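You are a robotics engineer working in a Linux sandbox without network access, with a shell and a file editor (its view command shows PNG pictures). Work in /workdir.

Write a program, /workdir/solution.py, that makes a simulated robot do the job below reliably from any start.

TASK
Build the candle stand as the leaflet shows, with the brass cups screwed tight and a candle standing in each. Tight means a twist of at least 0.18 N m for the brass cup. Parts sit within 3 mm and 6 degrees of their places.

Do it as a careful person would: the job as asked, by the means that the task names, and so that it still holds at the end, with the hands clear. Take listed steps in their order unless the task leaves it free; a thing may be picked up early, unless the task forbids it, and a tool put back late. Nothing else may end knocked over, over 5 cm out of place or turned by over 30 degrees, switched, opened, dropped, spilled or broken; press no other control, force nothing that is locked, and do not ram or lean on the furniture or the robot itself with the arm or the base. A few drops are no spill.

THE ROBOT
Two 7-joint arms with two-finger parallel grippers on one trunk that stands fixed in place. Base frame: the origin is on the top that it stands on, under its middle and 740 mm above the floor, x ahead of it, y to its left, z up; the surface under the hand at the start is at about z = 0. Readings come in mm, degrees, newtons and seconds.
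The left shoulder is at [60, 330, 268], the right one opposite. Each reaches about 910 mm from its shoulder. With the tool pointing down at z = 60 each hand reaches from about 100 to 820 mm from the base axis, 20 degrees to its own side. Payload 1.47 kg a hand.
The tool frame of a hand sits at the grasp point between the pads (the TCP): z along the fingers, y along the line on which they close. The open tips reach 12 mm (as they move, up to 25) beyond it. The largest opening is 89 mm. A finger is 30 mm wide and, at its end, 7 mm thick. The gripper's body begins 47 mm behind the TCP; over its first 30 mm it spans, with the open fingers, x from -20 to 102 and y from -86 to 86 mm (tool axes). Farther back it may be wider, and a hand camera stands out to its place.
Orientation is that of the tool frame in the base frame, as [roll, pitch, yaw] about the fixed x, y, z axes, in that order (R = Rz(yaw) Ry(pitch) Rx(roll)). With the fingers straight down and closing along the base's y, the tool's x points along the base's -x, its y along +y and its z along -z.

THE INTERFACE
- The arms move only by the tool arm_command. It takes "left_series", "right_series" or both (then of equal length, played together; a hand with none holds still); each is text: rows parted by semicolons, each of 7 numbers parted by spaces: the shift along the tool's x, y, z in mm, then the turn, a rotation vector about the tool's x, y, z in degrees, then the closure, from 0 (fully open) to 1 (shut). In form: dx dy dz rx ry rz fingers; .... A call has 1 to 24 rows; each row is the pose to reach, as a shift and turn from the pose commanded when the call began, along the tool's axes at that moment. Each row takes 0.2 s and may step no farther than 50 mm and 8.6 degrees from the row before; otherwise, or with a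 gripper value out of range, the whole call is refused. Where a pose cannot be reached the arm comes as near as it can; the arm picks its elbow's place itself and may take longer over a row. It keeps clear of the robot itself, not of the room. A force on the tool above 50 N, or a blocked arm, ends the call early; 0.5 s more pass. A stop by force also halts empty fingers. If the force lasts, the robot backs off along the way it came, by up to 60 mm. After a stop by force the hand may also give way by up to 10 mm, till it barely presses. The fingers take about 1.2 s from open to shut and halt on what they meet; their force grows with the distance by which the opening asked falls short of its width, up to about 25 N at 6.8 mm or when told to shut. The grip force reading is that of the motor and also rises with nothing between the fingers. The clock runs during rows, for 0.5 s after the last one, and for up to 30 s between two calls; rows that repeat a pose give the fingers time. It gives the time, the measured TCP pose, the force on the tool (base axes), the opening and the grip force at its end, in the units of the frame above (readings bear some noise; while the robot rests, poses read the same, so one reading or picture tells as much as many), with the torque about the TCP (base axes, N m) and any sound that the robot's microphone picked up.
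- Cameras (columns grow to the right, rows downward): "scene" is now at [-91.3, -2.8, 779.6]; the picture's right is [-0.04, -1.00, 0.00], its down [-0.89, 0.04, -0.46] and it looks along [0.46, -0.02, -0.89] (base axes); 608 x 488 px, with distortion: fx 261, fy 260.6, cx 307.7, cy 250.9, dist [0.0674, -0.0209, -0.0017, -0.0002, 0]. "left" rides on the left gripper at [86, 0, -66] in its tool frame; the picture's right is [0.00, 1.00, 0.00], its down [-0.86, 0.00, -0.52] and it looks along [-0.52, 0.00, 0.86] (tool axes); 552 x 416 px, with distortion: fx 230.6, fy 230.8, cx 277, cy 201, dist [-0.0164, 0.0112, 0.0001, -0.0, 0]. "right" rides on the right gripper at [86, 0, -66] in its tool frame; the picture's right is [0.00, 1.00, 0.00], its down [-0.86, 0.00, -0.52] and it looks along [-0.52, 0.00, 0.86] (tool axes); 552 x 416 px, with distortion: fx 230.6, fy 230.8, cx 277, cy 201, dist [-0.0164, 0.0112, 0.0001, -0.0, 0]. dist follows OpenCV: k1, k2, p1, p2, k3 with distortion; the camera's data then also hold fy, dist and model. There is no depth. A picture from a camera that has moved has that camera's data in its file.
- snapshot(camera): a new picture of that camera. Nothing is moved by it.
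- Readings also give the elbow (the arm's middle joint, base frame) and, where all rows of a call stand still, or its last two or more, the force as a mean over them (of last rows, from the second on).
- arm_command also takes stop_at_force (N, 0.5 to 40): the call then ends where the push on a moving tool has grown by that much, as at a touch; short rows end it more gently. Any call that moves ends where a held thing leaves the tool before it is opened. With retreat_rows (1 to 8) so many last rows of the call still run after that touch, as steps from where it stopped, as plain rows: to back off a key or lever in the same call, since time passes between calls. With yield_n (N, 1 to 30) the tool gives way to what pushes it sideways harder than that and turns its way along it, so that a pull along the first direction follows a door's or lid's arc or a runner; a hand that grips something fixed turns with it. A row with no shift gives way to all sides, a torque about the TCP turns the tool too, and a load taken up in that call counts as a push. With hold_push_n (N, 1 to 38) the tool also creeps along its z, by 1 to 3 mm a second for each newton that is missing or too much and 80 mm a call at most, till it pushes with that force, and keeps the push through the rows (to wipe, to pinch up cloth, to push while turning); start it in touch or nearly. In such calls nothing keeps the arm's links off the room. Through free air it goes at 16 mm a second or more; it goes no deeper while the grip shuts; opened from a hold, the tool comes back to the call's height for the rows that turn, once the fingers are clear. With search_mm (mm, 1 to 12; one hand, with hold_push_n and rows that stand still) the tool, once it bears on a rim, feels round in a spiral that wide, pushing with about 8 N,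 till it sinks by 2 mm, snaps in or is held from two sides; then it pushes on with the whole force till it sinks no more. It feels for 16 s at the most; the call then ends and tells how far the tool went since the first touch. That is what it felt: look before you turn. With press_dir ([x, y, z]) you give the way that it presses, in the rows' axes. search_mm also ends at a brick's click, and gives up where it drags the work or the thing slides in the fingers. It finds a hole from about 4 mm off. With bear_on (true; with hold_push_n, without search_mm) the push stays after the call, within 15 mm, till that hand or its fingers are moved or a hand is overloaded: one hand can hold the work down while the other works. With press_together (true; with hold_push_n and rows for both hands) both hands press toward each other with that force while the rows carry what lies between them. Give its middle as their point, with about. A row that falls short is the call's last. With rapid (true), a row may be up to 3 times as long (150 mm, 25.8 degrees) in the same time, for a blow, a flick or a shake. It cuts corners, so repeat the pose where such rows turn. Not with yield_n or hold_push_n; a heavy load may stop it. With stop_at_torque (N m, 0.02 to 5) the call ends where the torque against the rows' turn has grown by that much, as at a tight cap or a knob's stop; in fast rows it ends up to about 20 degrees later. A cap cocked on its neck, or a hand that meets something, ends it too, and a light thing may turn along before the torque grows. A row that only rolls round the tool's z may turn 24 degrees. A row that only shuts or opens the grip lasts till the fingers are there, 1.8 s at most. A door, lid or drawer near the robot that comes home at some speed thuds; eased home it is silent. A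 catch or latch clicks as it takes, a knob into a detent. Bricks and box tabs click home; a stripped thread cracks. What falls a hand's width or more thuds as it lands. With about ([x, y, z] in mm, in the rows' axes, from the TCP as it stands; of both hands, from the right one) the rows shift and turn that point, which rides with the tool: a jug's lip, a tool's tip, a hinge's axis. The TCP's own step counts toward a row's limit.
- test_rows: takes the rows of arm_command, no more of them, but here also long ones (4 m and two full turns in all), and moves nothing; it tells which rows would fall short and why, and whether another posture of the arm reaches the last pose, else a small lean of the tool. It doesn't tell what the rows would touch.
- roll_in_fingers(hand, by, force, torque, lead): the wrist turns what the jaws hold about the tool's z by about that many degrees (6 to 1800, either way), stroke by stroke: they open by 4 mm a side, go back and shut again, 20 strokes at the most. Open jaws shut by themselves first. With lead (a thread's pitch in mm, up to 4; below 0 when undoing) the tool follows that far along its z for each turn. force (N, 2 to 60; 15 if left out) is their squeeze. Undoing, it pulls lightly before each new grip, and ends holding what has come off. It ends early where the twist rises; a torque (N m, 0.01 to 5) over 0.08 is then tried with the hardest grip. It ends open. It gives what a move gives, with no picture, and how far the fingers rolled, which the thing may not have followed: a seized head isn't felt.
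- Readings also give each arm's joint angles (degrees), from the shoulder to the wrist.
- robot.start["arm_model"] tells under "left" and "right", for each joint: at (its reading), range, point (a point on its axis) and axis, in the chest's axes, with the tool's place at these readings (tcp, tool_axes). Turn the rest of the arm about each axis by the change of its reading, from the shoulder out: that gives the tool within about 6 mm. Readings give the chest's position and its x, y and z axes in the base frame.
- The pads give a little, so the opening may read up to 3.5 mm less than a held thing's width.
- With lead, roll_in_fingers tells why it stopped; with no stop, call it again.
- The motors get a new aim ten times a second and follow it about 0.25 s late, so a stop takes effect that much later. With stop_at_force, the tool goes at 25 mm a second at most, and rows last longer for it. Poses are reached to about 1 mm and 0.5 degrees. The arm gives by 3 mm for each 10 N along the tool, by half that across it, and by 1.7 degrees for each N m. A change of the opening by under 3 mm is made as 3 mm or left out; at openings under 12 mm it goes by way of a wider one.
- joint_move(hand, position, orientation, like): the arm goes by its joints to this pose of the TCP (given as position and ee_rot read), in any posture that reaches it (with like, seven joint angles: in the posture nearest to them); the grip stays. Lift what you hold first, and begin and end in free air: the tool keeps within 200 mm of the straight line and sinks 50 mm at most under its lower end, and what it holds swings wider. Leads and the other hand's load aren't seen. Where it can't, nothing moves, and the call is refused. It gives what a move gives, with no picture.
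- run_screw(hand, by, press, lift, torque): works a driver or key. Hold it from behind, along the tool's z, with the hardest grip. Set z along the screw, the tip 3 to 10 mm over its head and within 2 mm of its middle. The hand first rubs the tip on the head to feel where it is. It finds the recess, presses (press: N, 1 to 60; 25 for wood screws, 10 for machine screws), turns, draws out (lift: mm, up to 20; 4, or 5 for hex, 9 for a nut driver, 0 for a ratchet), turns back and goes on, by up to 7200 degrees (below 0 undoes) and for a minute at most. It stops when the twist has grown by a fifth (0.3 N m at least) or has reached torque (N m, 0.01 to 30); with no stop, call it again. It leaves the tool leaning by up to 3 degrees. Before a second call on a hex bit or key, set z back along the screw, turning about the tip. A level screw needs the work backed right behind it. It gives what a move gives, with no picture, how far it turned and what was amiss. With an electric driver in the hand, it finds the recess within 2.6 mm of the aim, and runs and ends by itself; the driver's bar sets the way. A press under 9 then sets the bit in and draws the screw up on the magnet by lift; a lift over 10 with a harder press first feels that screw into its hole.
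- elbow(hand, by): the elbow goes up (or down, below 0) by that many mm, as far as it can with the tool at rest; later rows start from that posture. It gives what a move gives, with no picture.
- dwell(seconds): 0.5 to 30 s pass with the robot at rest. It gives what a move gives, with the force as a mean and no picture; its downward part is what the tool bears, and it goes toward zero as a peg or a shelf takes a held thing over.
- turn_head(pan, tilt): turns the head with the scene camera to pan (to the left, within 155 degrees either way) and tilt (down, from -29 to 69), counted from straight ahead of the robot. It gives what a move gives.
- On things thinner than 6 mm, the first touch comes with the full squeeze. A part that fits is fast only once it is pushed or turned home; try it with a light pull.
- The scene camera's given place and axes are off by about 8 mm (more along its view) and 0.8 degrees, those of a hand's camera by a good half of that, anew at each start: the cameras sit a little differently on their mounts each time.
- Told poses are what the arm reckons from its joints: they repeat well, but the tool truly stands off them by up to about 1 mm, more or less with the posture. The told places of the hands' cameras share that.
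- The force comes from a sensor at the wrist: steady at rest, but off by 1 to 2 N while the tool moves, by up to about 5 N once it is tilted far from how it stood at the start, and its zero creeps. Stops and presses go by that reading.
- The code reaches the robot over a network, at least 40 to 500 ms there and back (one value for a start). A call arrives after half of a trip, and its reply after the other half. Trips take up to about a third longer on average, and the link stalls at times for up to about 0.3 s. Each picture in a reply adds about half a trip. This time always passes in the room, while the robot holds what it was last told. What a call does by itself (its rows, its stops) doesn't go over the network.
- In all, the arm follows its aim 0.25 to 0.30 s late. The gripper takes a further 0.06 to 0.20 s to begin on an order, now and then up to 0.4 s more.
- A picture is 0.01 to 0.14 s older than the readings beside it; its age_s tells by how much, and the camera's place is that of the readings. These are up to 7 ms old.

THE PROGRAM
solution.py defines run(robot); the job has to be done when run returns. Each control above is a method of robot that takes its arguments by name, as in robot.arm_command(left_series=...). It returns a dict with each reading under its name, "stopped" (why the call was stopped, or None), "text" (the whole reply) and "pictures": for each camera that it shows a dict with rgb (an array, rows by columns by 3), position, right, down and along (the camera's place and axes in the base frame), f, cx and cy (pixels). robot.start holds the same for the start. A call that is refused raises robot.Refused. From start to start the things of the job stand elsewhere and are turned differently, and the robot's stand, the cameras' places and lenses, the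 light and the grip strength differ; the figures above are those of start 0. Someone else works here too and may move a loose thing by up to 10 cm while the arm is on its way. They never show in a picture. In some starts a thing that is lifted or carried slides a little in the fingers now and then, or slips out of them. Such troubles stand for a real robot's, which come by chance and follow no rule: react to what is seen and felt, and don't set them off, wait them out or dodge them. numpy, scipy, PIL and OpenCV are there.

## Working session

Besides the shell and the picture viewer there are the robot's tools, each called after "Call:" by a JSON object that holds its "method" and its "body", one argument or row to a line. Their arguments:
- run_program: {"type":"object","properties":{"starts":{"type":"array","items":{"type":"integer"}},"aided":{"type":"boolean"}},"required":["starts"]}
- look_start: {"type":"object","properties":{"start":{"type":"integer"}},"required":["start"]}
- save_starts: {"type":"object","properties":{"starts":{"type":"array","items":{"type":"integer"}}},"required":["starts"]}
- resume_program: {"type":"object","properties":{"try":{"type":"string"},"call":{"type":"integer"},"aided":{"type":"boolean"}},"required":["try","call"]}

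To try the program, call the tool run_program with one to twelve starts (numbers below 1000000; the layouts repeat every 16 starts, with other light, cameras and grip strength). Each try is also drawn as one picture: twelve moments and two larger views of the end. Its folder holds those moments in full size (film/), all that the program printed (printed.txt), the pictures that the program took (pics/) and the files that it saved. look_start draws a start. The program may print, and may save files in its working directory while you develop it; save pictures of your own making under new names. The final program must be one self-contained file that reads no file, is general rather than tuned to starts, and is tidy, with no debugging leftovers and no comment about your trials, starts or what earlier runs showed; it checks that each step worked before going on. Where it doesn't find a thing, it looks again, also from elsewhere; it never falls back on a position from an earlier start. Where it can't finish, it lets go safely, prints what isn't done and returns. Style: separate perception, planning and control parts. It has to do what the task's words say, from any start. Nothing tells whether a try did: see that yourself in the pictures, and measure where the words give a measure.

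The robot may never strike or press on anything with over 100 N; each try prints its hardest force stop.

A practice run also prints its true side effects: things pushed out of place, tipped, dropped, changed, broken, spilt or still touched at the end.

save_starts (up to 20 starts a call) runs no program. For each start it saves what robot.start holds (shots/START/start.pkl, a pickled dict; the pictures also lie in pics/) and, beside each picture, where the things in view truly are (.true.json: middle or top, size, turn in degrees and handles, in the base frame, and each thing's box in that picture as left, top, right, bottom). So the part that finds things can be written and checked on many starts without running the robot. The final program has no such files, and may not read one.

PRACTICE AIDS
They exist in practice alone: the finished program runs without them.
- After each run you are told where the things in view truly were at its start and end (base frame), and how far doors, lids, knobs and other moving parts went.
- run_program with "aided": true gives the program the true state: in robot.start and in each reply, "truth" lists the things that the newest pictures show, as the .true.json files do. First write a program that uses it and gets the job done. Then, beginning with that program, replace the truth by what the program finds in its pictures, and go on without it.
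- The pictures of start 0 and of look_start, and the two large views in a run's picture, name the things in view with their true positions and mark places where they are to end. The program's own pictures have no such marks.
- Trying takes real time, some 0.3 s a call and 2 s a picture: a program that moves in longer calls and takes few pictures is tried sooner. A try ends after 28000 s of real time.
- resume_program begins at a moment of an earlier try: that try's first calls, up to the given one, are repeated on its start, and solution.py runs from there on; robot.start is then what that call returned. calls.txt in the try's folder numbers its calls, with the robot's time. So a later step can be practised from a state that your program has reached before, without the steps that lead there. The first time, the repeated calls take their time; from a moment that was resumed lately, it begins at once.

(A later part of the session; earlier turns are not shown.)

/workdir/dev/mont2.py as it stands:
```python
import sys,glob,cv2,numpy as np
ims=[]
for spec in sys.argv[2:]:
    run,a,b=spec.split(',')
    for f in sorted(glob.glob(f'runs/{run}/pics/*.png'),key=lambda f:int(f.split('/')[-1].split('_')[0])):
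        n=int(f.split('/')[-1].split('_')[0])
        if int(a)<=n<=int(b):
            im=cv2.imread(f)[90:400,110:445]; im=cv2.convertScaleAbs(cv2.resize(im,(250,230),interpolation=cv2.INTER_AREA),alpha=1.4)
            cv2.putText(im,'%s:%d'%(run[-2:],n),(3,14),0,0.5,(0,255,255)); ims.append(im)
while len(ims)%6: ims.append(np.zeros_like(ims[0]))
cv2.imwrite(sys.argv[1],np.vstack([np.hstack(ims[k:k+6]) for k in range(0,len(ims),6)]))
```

View /workdir/dev/v1.png

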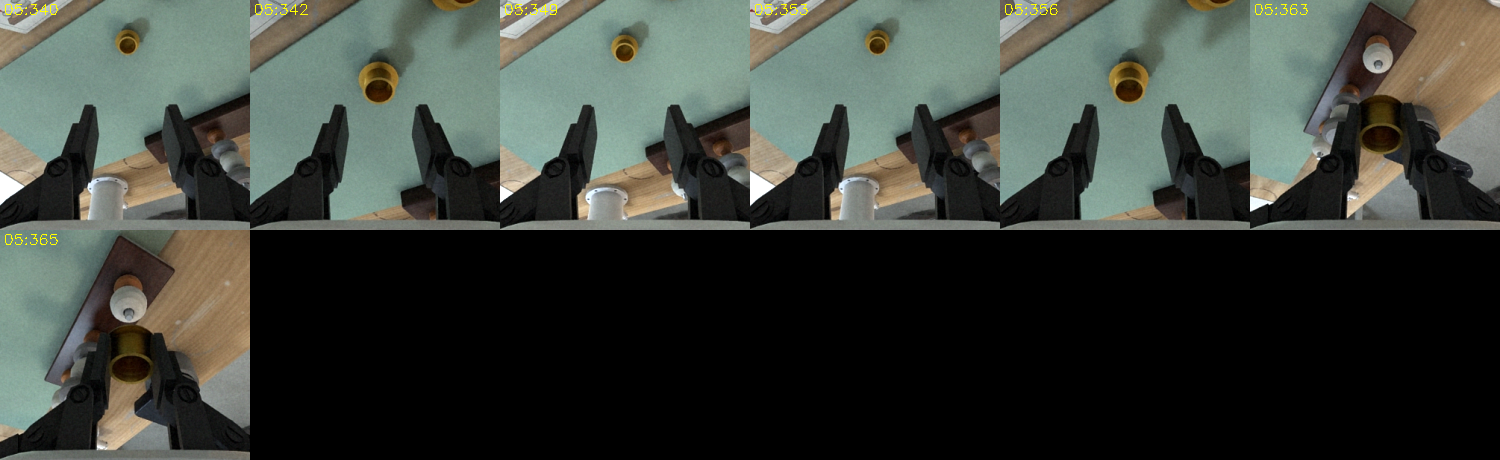

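View /workdir/dev/v2.png

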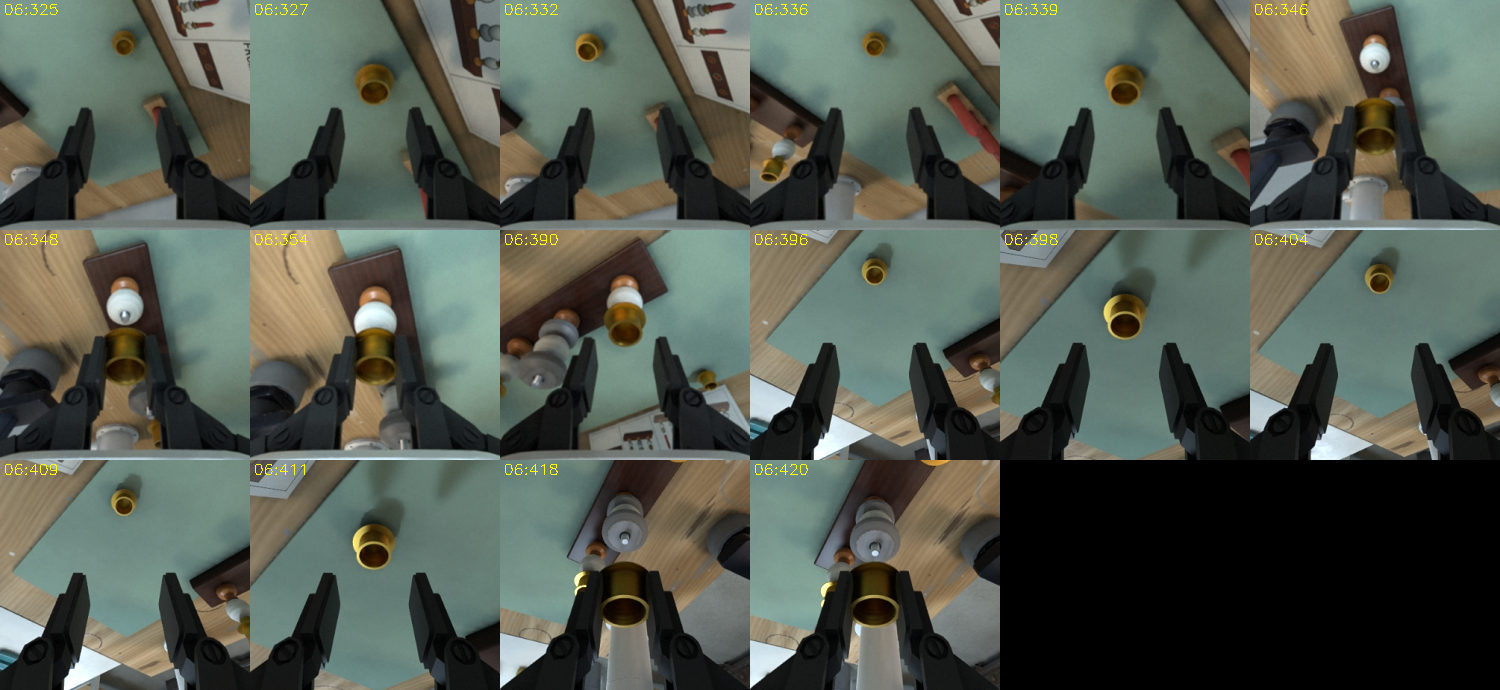

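View /workdir/dev/v3.png

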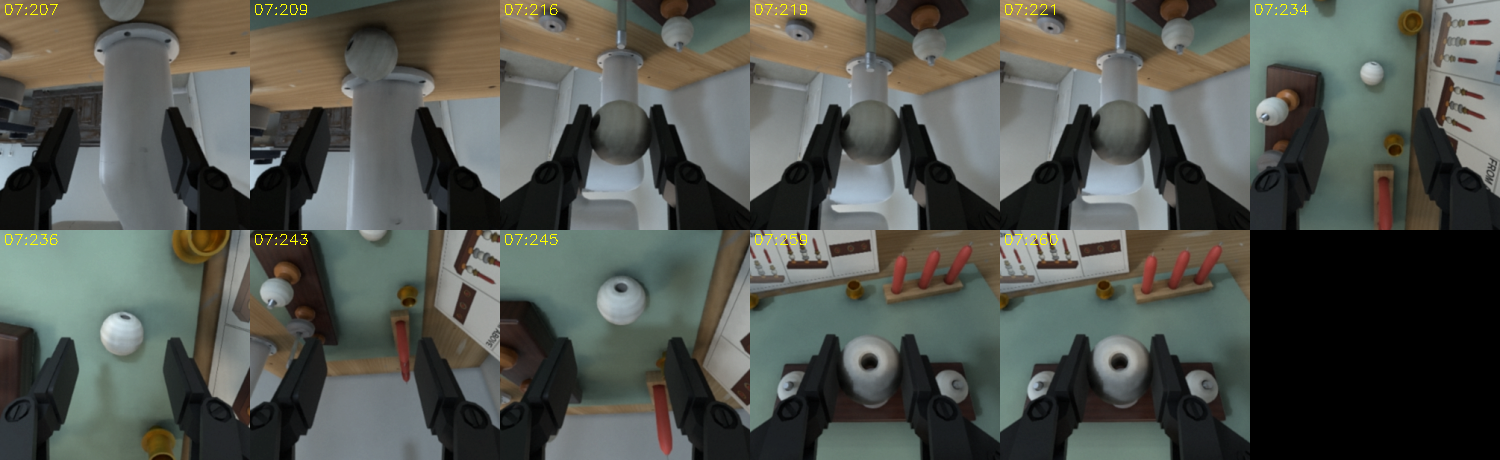

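View /workdir/dev/v4.png

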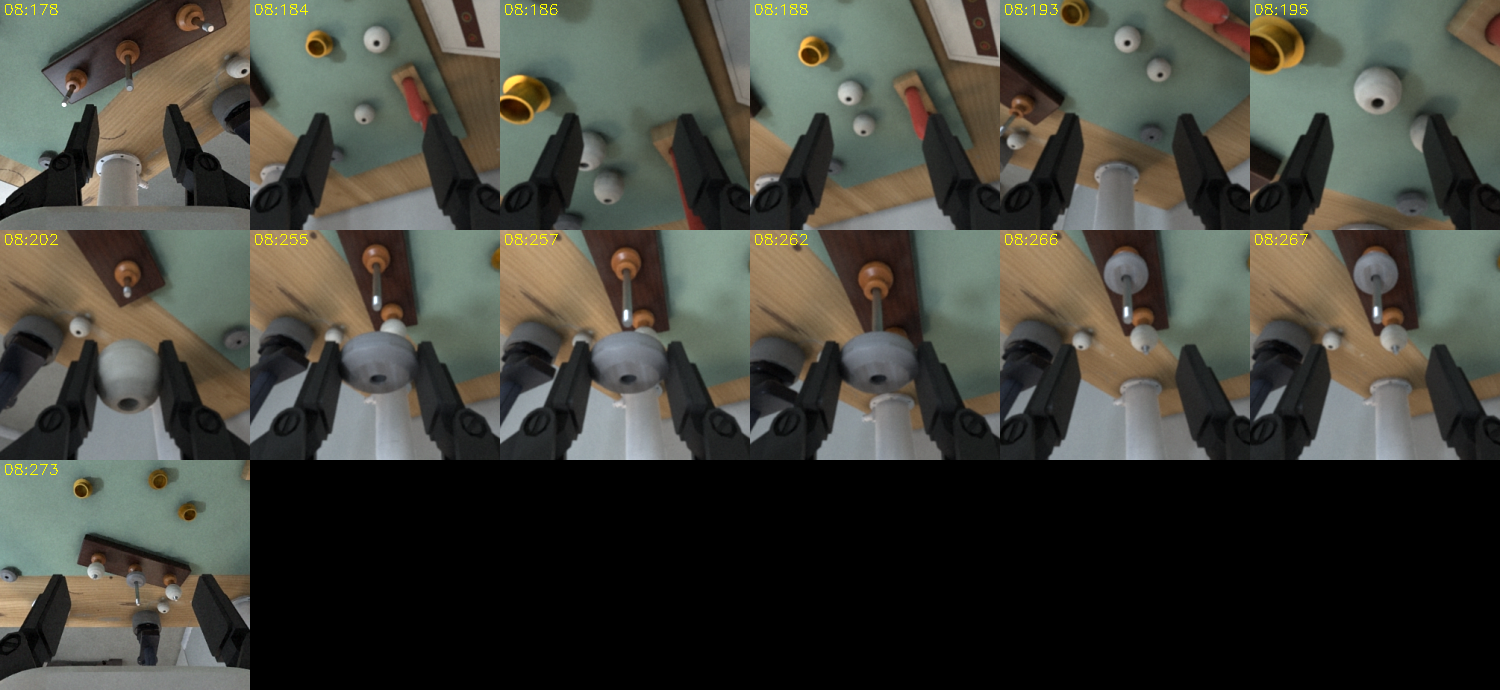

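View /workdir/dev/v5.png

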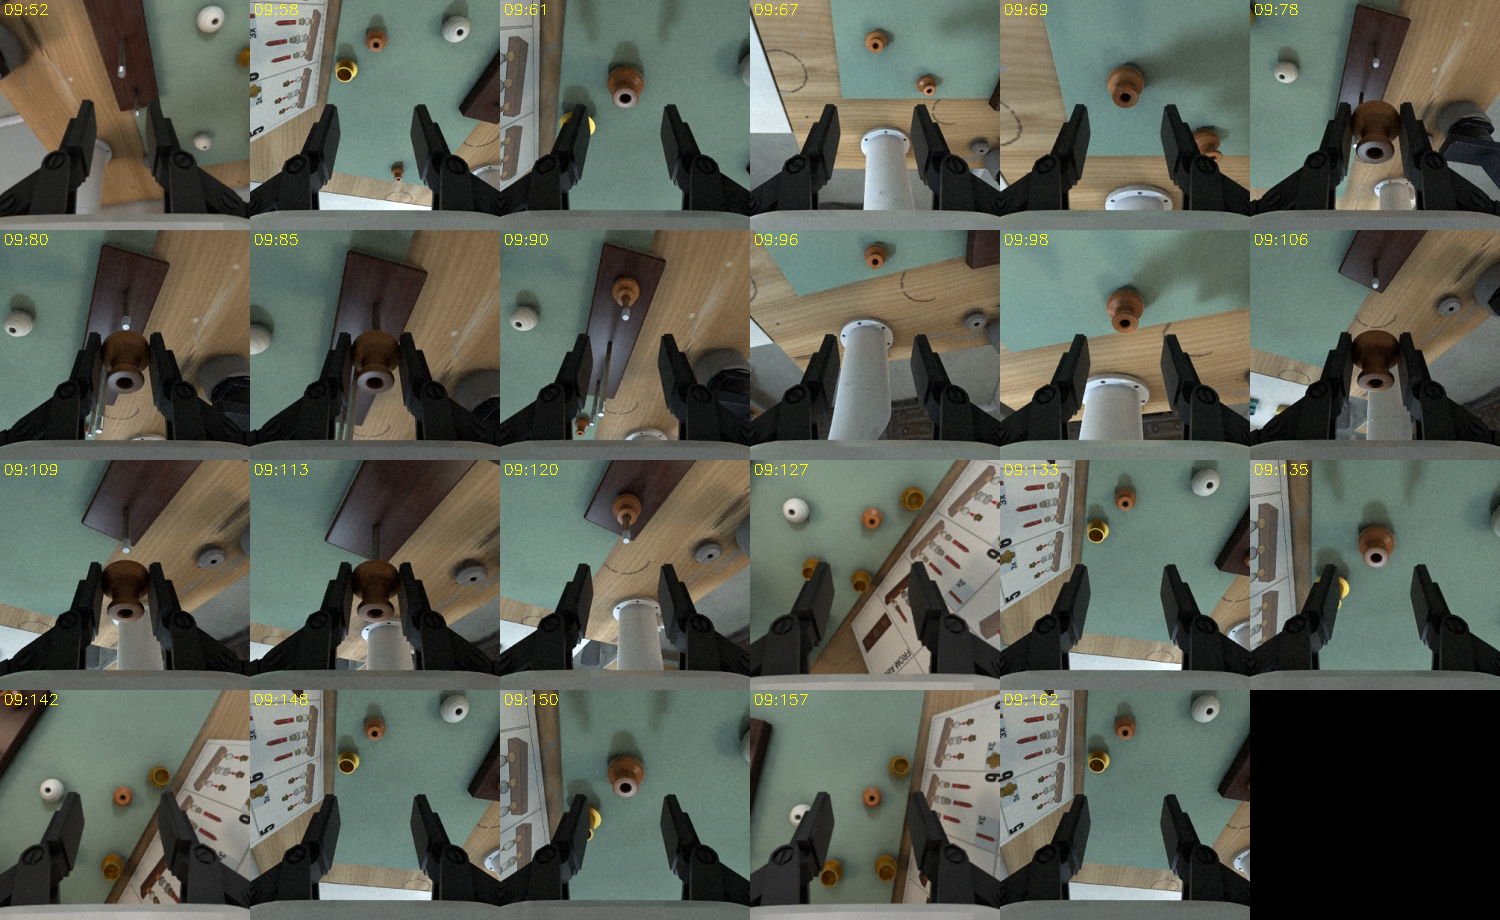

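```bash
cd /workdir && ls runs/025_start109 && cat runs/025_start109/printed.txt && sed -n '55,68p;124,200p' runs/025_start109/calls.txt | cut -c1-220
```

```text
calls.txt
film
film.png
pics
printed.txt
solution.py
The cup on the outer rod was tightened with 0.30 N m.
The cup on the outer rod was tightened with 0.31 N m.
The cup on the middle rod was tightened with 0.32 N m.
The candle stand is built.
55 115.5 s arm_command
56 117.1 s arm_command
57 118.7 s arm_command
58 120.7 s arm_command
59 124.0 s joint_move
60 124.3 s test_rows
61 124.5 s snapshot
62 127.7 s arm_command
63 128.0 s snapshot
64 130.8 s arm_command
65 133.1 s arm_command
66 136.3 s arm_command
67 136.6 s snapshot
68 141.1 s arm_command
124 230.8 s arm_command
125 234.0 s joint_move
126 235.0 s arm_command
127 237.8 s joint_move
128 238.0 s test_rows
129 238.3 s snapshot
130 242.1 s joint_move
131 243.2 s arm_command
132 245.9 s joint_move
133 246.1 s test_rows
134 246.4 s snapshot
135 249.3 s arm_command
136 249.6 s snapshot
137 253.2 s arm_command
138 255.4 s arm_command
139 257.1 s arm_command
140 258.9 s arm_command
141 261.4 s joint_move
142 261.7 s test_rows
143 261.9 s snapshot
144 264.7 s arm_command
145 265.0 s snapshot
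146 267.8 s arm_command
147 270.4 s arm_command
148 270.7 s snapshot
149 275.5 s arm_command
150 276.9 s arm_command
151 278.5 s arm_command
152 278.8 s snapshot
153 283.3 s arm_command
154 285.5 s joint_move
155 285.8 s test_rows
156 286.0 s snapshot
157 289.1 s arm_command
158 289.3 s snapshot
159 292.8 s arm_command
160 294.4 s arm_command
161 296.1 s arm_command
162 297.9 s arm_command
163 299.4 s joint_move
164 299.7 s test_rows
165 300.0 s snapshot
166 301.7 s arm_command
167 302.0 s snapshot
168 304.0 s arm_command
169 306.7 s arm_command
170 306.9 s snapshot
171 308.7 s arm_command
172 310.7 s arm_command
173 312.7 s arm_command
174 314.2 s arm_command
175 315.8 s arm_command
176 316.1 s snapshot
177 317.3 s arm_command
178 322.0 s joint_move
179 323.6 s arm_command
180 325.7 s joint_move
181 325.9 s test_rows
182 326.2 s snapshot
183 328.4 s arm_command
184 328.6 s snapshot
185 332.2 s arm_command
186 333.8 s arm_command
187 335.5 s arm_command
188 337.3 s arm_command
189 339.8 s joint_move
190 340.0 s test_rows
191 340.3 s snapshot
192 342.0 s arm_command
193 342.3 s snapshot
194 344.5 s arm_command
195 347.1 s arm_command
196 347.4 s snapshot
197 350.5 s arm_command
198 351.9 s arm_command
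199 353.6 s arm_command
200 353.8 s snapshot
```

```bash
cd /workdir && cat runs/025_start107/printed.txt && ls runs/025_start107/pics | grep png | tr '\n' ' ' && python3 dev/mont2.py dev/v6.png 025_start107,0,209 && python3 dev/mont2.py dev/v7.png 025_start109,157,215
```

```text
The cup on the outer rod was tightened with 0.32 N m.
The cup on the outer rod was tightened with 0.30 N m.
The cup on the middle rod was tightened with 0.31 N m.
The candle stand is built.
000_left.png 000_right.png 000_scene.png 004_left.png 006_left.png 008_left.png 011_left.png 014_left.png 017_left.png 021_right.png 023_right.png 025_right.png 028_right.png 030_right.png 033_right.png 039_right.png 041_right.png 050_right.png 052_right.png 056_right.png 064_right.png 071_left.png 073_left.png 082_left.png 084_left.png 088_left.png 095_left.png 101_left.png 103_left.png 111_left.png 114_left.png 117_left.png 122_left.png 128_right.png 130_right.png 138_right.png 140_right.png 144_right.png 148_right.png 154_right.png 156_right.png 164_right.png 166_right.png 169_right.png 174_right.png 179_right.png 181_right.png 189_right.png 191_right.png 195_right.png 201_right.png 207_right.png 209_right.png 216_right.png 219_right.png 221_right.png 234_right.png 236_right.png 243_left.png 245_left.png 259_left.png 260_left.png 275_right.png 277_right.png 285_right.png 287_right.png 291_right.png 298_right.png 302_right.png 304_right.png 311_right.png 314_right.png 318_right.png 322_right.png 326_right.png 329_right.png 336_right.png 338_right.png 341_right.png 376_right.png 382_right.png 384_right.png 391_right.png 393_right.png 398_right.png 435_right.png 440_right.png 443_right.png 450_right.png 452_right.png 455_right.png 491_right.png 496_right.png 498_right.png 505_right.png 507_right.png 510_right.png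 514_right.png 519_right.png 521_right.png 528_right.png 530_right.png 533_right.png 537_right.png 541_right.png 543_right.png 551_right.png 553_right.png 556_right.png 560_right.png 
```

View /workdir/dev/v6.png

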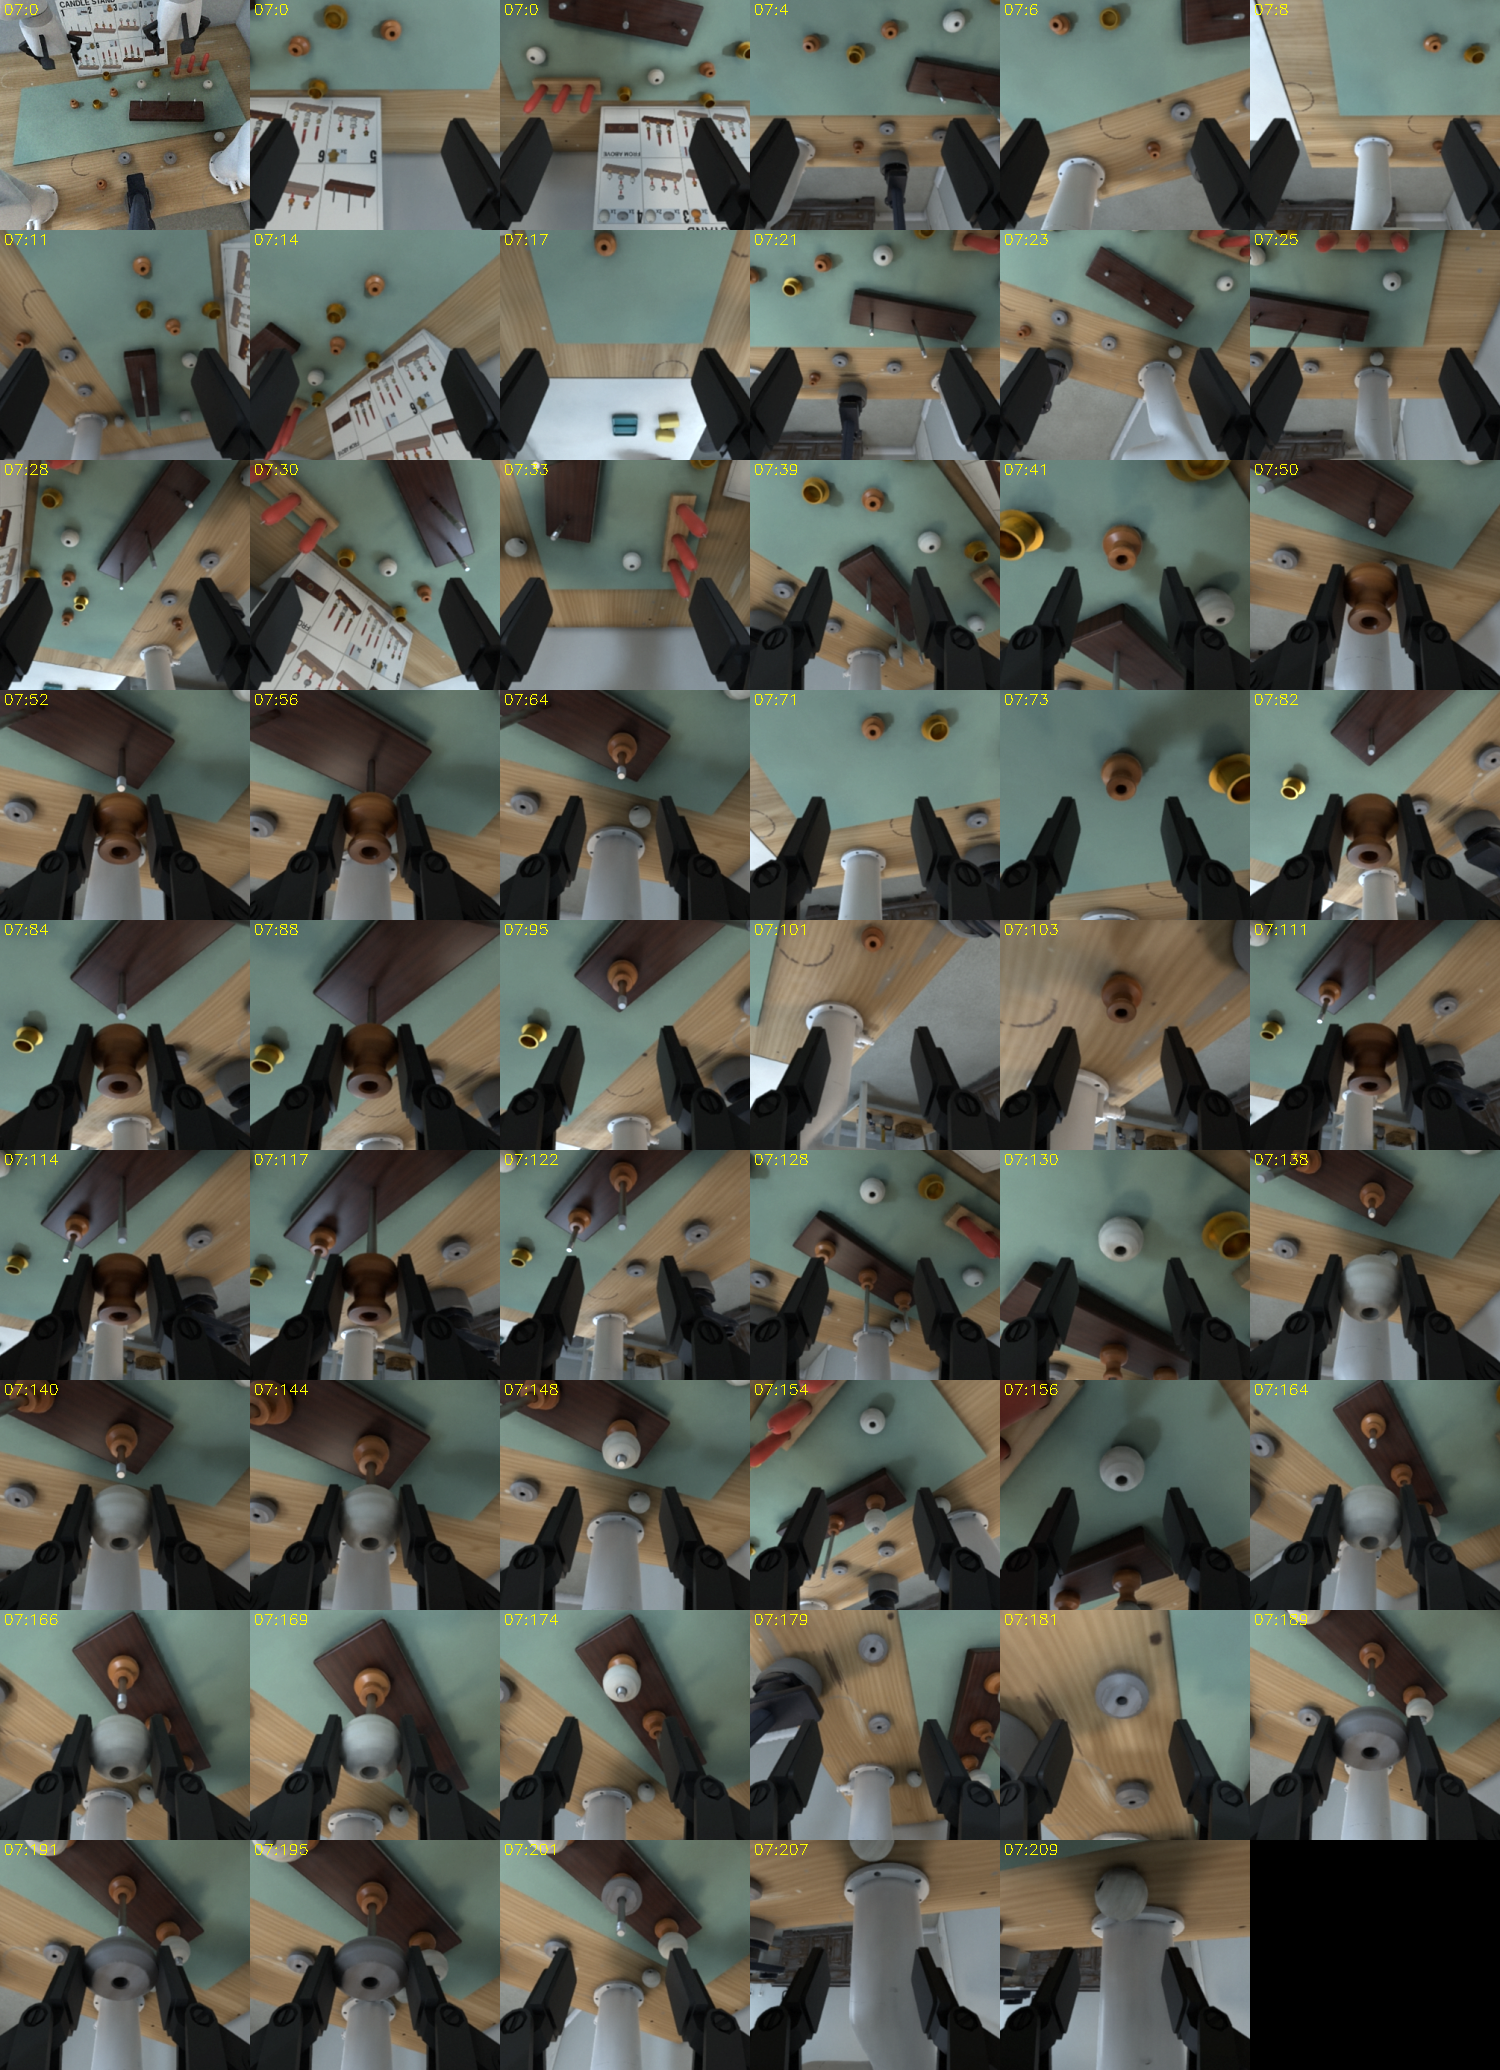

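View /workdir/dev/v7.png

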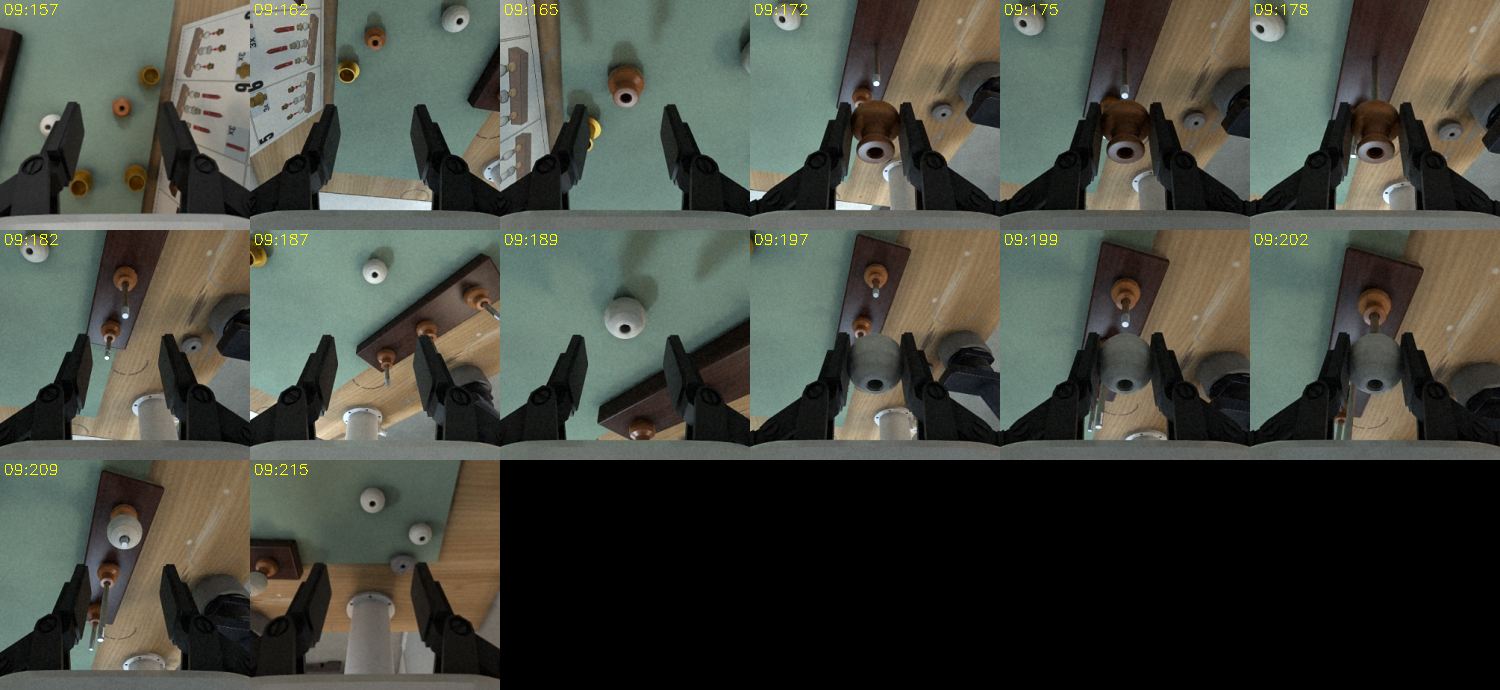

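```bash
cd /workdir && ls src dev | head -150; wc -l src/*; grep -n "^def \|^class \|^    def " solution.py
```

```text
dev:
ba0.py
build.py
c1.py
c2.py
c3.py
c4.py
c5.py
c5.sh
c6.py
c7.py
c7.sh
data.py
ed.py
eng.py
eng2.py
f1.py
f2.py
f3.py
f4.py
f5.py
f6.py
f7.py
fh1.py
fh2.py
final_018.py
final_021.py
final_025.py
g1.py
h1.py
h10.py
h2.py
h3.py
h4.py
h5.py
h6.py
h7.py
h8.py
h9.py
h9_013.pkl
h9_016.pkl
h9a.txt
h9b.txt
he.pkl
hook.py
k1.py
k2.py
k3.py
kin0.py
lg.sh
lib0.py
lib1.py
lv.sh
m1.py
mont.py
mont2.py
n1.py
n1_0.pkl
n1_1.pkl
o1.py
ov0.py
ov1.py
p1.py
p2.py
p3.py
p4.py
q1.py
r.py
s1.py
s2.py
s3.py
s4.py
s5.py
s6.py
scene_a.png
scene_b.png
scene_c.png
scene_d.png
solution_007.py
t1.py
t2.py
t3.py
t4.py
t5.py
trace.py
truth.py
v.png
v1.png
v2.png
v3.png
v4.png
v5.png
v6.png
v7.png
x1.py
x2.py
x_drop.py
x_low.py
x_self.py

src:
a_common.py
b_vision.py
c_detect.py
d_world.py
e_plan.py
f_control.py
g_job.py
   195 src/a_common.py
   220 src/b_vision.py
   393 src/c_detect.py
   263 src/d_world.py
   649 src/e_plan.py
   135 src/f_control.py
   567 src/g_job.py
  2422 total
27:def unit(v):
31:def turn(vector):
36:def turn_vector(matrix):
40:def angle_between(a, b):
44:def swing(a, b):
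52:def nearest_rotation(matrix):
57:class Pose:
60:    def __init__(self, p=(0, 0, 0), R=np.eye(3)):
64:    def __matmul__(self, other):
67:    def apply(self, points):
70:    def local(self, points):
73:    def inverse(self):
76:    def shifted(self, by):
79:    def nudged(self, step):
84:    def axis(self):
88:    def tilt(self):
92:def lathe(*profile):
98:def block(xs, ys, zs):
107:class Shape:
116:    def __post_init__(self):
119:    def moved(self, by):
149:def rod_feet(stand):
154:class Seat:
161:    def head(self):
165:    def middle(self):
169:    def entry(self):
174:    def started(self):
179:    def tolerance(self):
183:    def __str__(self):
187:def leaflet_seats():
202:def sample(image, pixels):
207:class View:
210:    def __init__(self, picture, mount):
228:    def remount(self, mount):
231:    def project(self, points, camera=None):
235:    def ray(self, pixel):
238:    def at_height(self, pixel, z):
242:    def scale(self, point):
246:    def without(self, clouds):
257:    def unshaded(self):
263:    def shows(self, pixels):
270:def hull_samples(view, cloud, spacing):
285:def contour(view, shape, pose):
311:def edge_profiles(view, paint, points, normals, dark, reach):
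326:def best_shift(view, shape, pose, reach):
339:def edge_offsets(view, paint, points, normals, dark, reach):
353:def fit(targets, start, freedom, prior=None, reaches=(4, 3, 2, 1.5, 1.5)):
387:def leeway(shift, rise, lean, spin=0.0):
393:def finger_tip(opening):
398:def hand_clouds(opening, slack):
428:def board_tint(views):
436:def classify(view, tint):
452:def top_view(view, image, z):
461:def fused_top_view(views, paints, z):
467:def annulus(inner, outer):
474:def peaks(score, least, apart):
484:def blob_score(view, paint, heights):
492:def upright_candles(views):
500:def inside_rectangle(frame, half, xy):
506:class Board:
512:    def inside(self, xy):
516:    def on_base(self, xy, margin=0.0):
519:    def ground(self, xy, margin=0.0):
523:    def resting(self, shape, xy, R=np.eye(3)):
530:def largest_patch(mask):
537:def rectangle(points, z):
543:def find_board(views):
551:class Room:
559:def find_room(views, board):
582:def paint_share(targets, pose):
599:def bore_direction(view, centre):
608:def facing_bore(views, pose):
625:class Sighting:
631:def rated_fit(targets, start, freedom, prior=None):
637:def fit_part(views, kind, start, freedom, prior=None):
647:def appraise(views, kind, start, freedom, prior=None):
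653:def distinct(sightings):
662:def centred(view, shape, pose, reach):
668:def leaning_axes(kind):
675:def examine_upright(views, kind, xy, board):
682:def examine(views, kind, xy, board):
698:def find_parts(views, board, wanted, kinds, look=examine):
719:def examine_candle(views, near):
725:def standing_candles(views, board, rack):
727:    def foot(xy):
733:def lying_candles(views, board):
747:def find_held(view, tool, kind, expected):
757:    def fitted(guess, doubtful_way, along, across, lean):
763:    def merit(found):
782:def rod_shape(rod, foot):
787:def base_target(view, pose):
799:def rough_base(views):
811:def in_front(clouds, view, subject):
813:    def away(point):
820:class Shot:
828:class Camera:
831:    def __init__(self):
834:    def develop(self, shot, subject=None):
843:    def balance(self, shots):
846:    def calibrate(self, shots, board):
872:def centre_pixel(view, shape, pose, reach):
881:def adjust_mount(sights, guess):
883:    def misses(values):
893:def clouds_of(kind, pose):
897:class World:
900:    def __init__(self):
910:    def next_seat(self):
914:    def ground(self):
917:    def needed(self, kind):
922:    def seat_next(self):
926:    def seat_pose(self, seat):
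929:    def on_stand(self, stand):
936:    def seated_clouds(self, stand):
939:    def rod_targets(self, views, rod):
950:    def stand_targets(self, views, pose):
955:    def find_stand(self, views):
971:    def track_stand(self, views, rod):
980:    def height_on_rod(self, views, seat):
998:    def open_ground(self, xy):
1005:    def clear_of_stand(self, view, subject=None):
1009:    def find_loose(self, views):
1025:    def forget(self, part):
1029:    def doubts(self, part):
1032:    def missing(self):
1035:    def refit(self, view, part, reach):
1055:    def notice(self, view):
1081:def other_side(side):
1085:def hand_pose(side, position, heading, lean=0.0):
1098:def line_of_balls(a, b, radius):
1103:def part_balls(kind, pose):
1111:def rod_balls(stand, rod):
1122:def box(xs, ys, zs, frame=Pose()):
1128:def box_distance(local, half):
1133:def hand_boxes(opening):
1147:def tip_points(opening):
1153:def ground_gap(board, points):
1158:def balls_apart(balls, others):
1165:class Obstacles:
1172:    def box_gap(self, points):
1175:    def hand_gap(self, p, R, opening):
1186:    def ball_gap(self, balls):
1191:def obstacles_of(world, idle_arm, but_part=None, but_rod=None, but_stand=False):
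1212:class Arm:
1215:    def __init__(self, side, start):
1224:    def frames(self, q):
1235:    def follow(self, q, p, R, rounds=5, elbow_up=False):
1251:    def reach(self, p, R):
1260:    def posture(self, pose):
1264:    def pose(self, q):
1268:    def balls(self, q, whole=False):
1280:    def gap(self, q, obstacles, opening, load=None):
1290:def waypoints(arm, first, last, top):
1300:def route(arm, start, goal, obstacles, opening, load=None, barred=()):
1302:    def free(a, b):
1335:class Dive:
1344:def plan_dives(arm, goals, backs, obstacles, opening, hang, now, margin=MARGINS[0]):
1368:class Hold:
1382:class Grasp:
1390:    def opening(self):
1393:    def holds(self, opening):
1399:def pad_grips(hold, pitch):
1411:def deep_and_shallow(grips):
1417:def grasps(part, board):
1442:def rough_grasps(part, board):
1458:def way_in(tool):
1464:def way_to(kind, tool):
1468:def off_body(kind, place):
1476:def off_ground(board, tool, width):
1482:def gripped(tool, part, grasp):
1489:def out_of_sight(tool, place):
1494:def touched(grip, up, by):
1500:def pitch_of(grip):
1504:def is_steep(grip):
1509:def can_seat(kind, grip):
1516:def hang_of(kind):
1520:def release_height(seat, grip, width):
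1534:def plan_seating(arm, world, seat, grip, width, obstacles, now):
1547:def free_spots(world, obstacles, kind):
1558:def plan_set_down(arm, world, kind, grip, width, obstacles, now):
1562:    def tool_at(spot, attitude):
1565:    def cost(attitude):
1583:def by_ease_of_retaking(arm, world, kind, grip, dives, obstacles, now):
1599:class Fetch:
1610:def alike(a, b):
1614:def plan_fetch(arm, world, part, seat, idle_arm, rest, now, barred, margin):
1622:    def onward_cost(grasp):
1646:def plan_stroke(arm, q, obstacles, opening):
1662:def stands_firmly(world):
1672:def level_places(world):
1678:    def room(pose):
1681:    def moved(shift, spin):
1684:    def passable(shift, spin):
1701:def plan_stand_move(arm, world, place, obstacles, now):
1711:def aligned(tool, grip, place, axis):
1721:class Setback(Exception):
1724:    def __init__(self, reason, survey=False):
1729:class Refusal(Setback):
1733:class Link:
1736:    def __init__(self, robot):
1739:    def call(self, control, **arguments):
1748:class Hand:
1751:    def __init__(self, link, side):
1755:    def reading(self, name):
1759:    def pose(self):
1764:    def posture(self):
1768:    def opening(self):
1771:    def snapshot(self):
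1775:    def row_to(self, goal):
1778:    def series(self, rows):
1782:    def run(self, rows, **options):
1790:    def can_reach(self, poses):
1794:    def glide(self, goal, step=28.0, **options):
1805:    def move(self, goal, **options):
1811:    def swing(self, pose, posture):
1821:    def open_to(self, opening):
1825:    def shut(self):
1828:    def stir(self, down, radius, rows):
1836:    def roll(self, angle, sink, **options):
1844:    def twist(self):
1858:class Load:
1866:class Job:
1867:    def __init__(self, robot):
1879:    def obstacles(self, side, **but):
1883:    def carried(self, side):
1886:    def load_balls(self, side):
1890:    def rise(self, side):
1901:    def travel(self, side, pose, posture):
1917:    def rest_posture(self, side, rest):
1920:    def resting_arm(self, side, rest):
1923:    def rest(self, side, rest=0):
1927:    def go_to_first(self, side, dives):
1936:    def snapshot(self, side):
1942:    def look(self, side, subject=None):
1945:    def look_round(self, lookouts):
1963:    def survey(self):
1984:    def learn_room(self, shots):
1998:    def check_load(self):
2005:    def look_at_load(self):
2015:    def look_at_part(self, fetch, goal, reach):
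2036:    def check_stand(self, views, rod):
2040:    def look_at_rod(self, side, seat):
2049:    def hold(self, load):
2052:    def choose_fetch(self, seat):
2065:    def take(self, fetch):
2097:    def set_down(self):
2120:    def carry_to(self, seat):
2135:    def depth_on(self, seat):
2140:    def tool_at(self, seat, depth):
2145:    def sight(self, seat, views):
2153:    def is_on(self, seat):
2161:    def engage(self, seat):
2188:    def lower(self, seat):
2202:    def regrip(self, seat):
2231:    def screw(self, side, seat):
2257:    def tighten(hand, zero):
2267:    def mount(self, seat):
2296:    def level_stand(self):
2332:    def recover(self, setback):
2349:    def persist(self, step, *arguments, patience=16):
2364:    def build(self):
2369:    def let_go(self):
2388:    def report(self):
2393:def run(robot):
```

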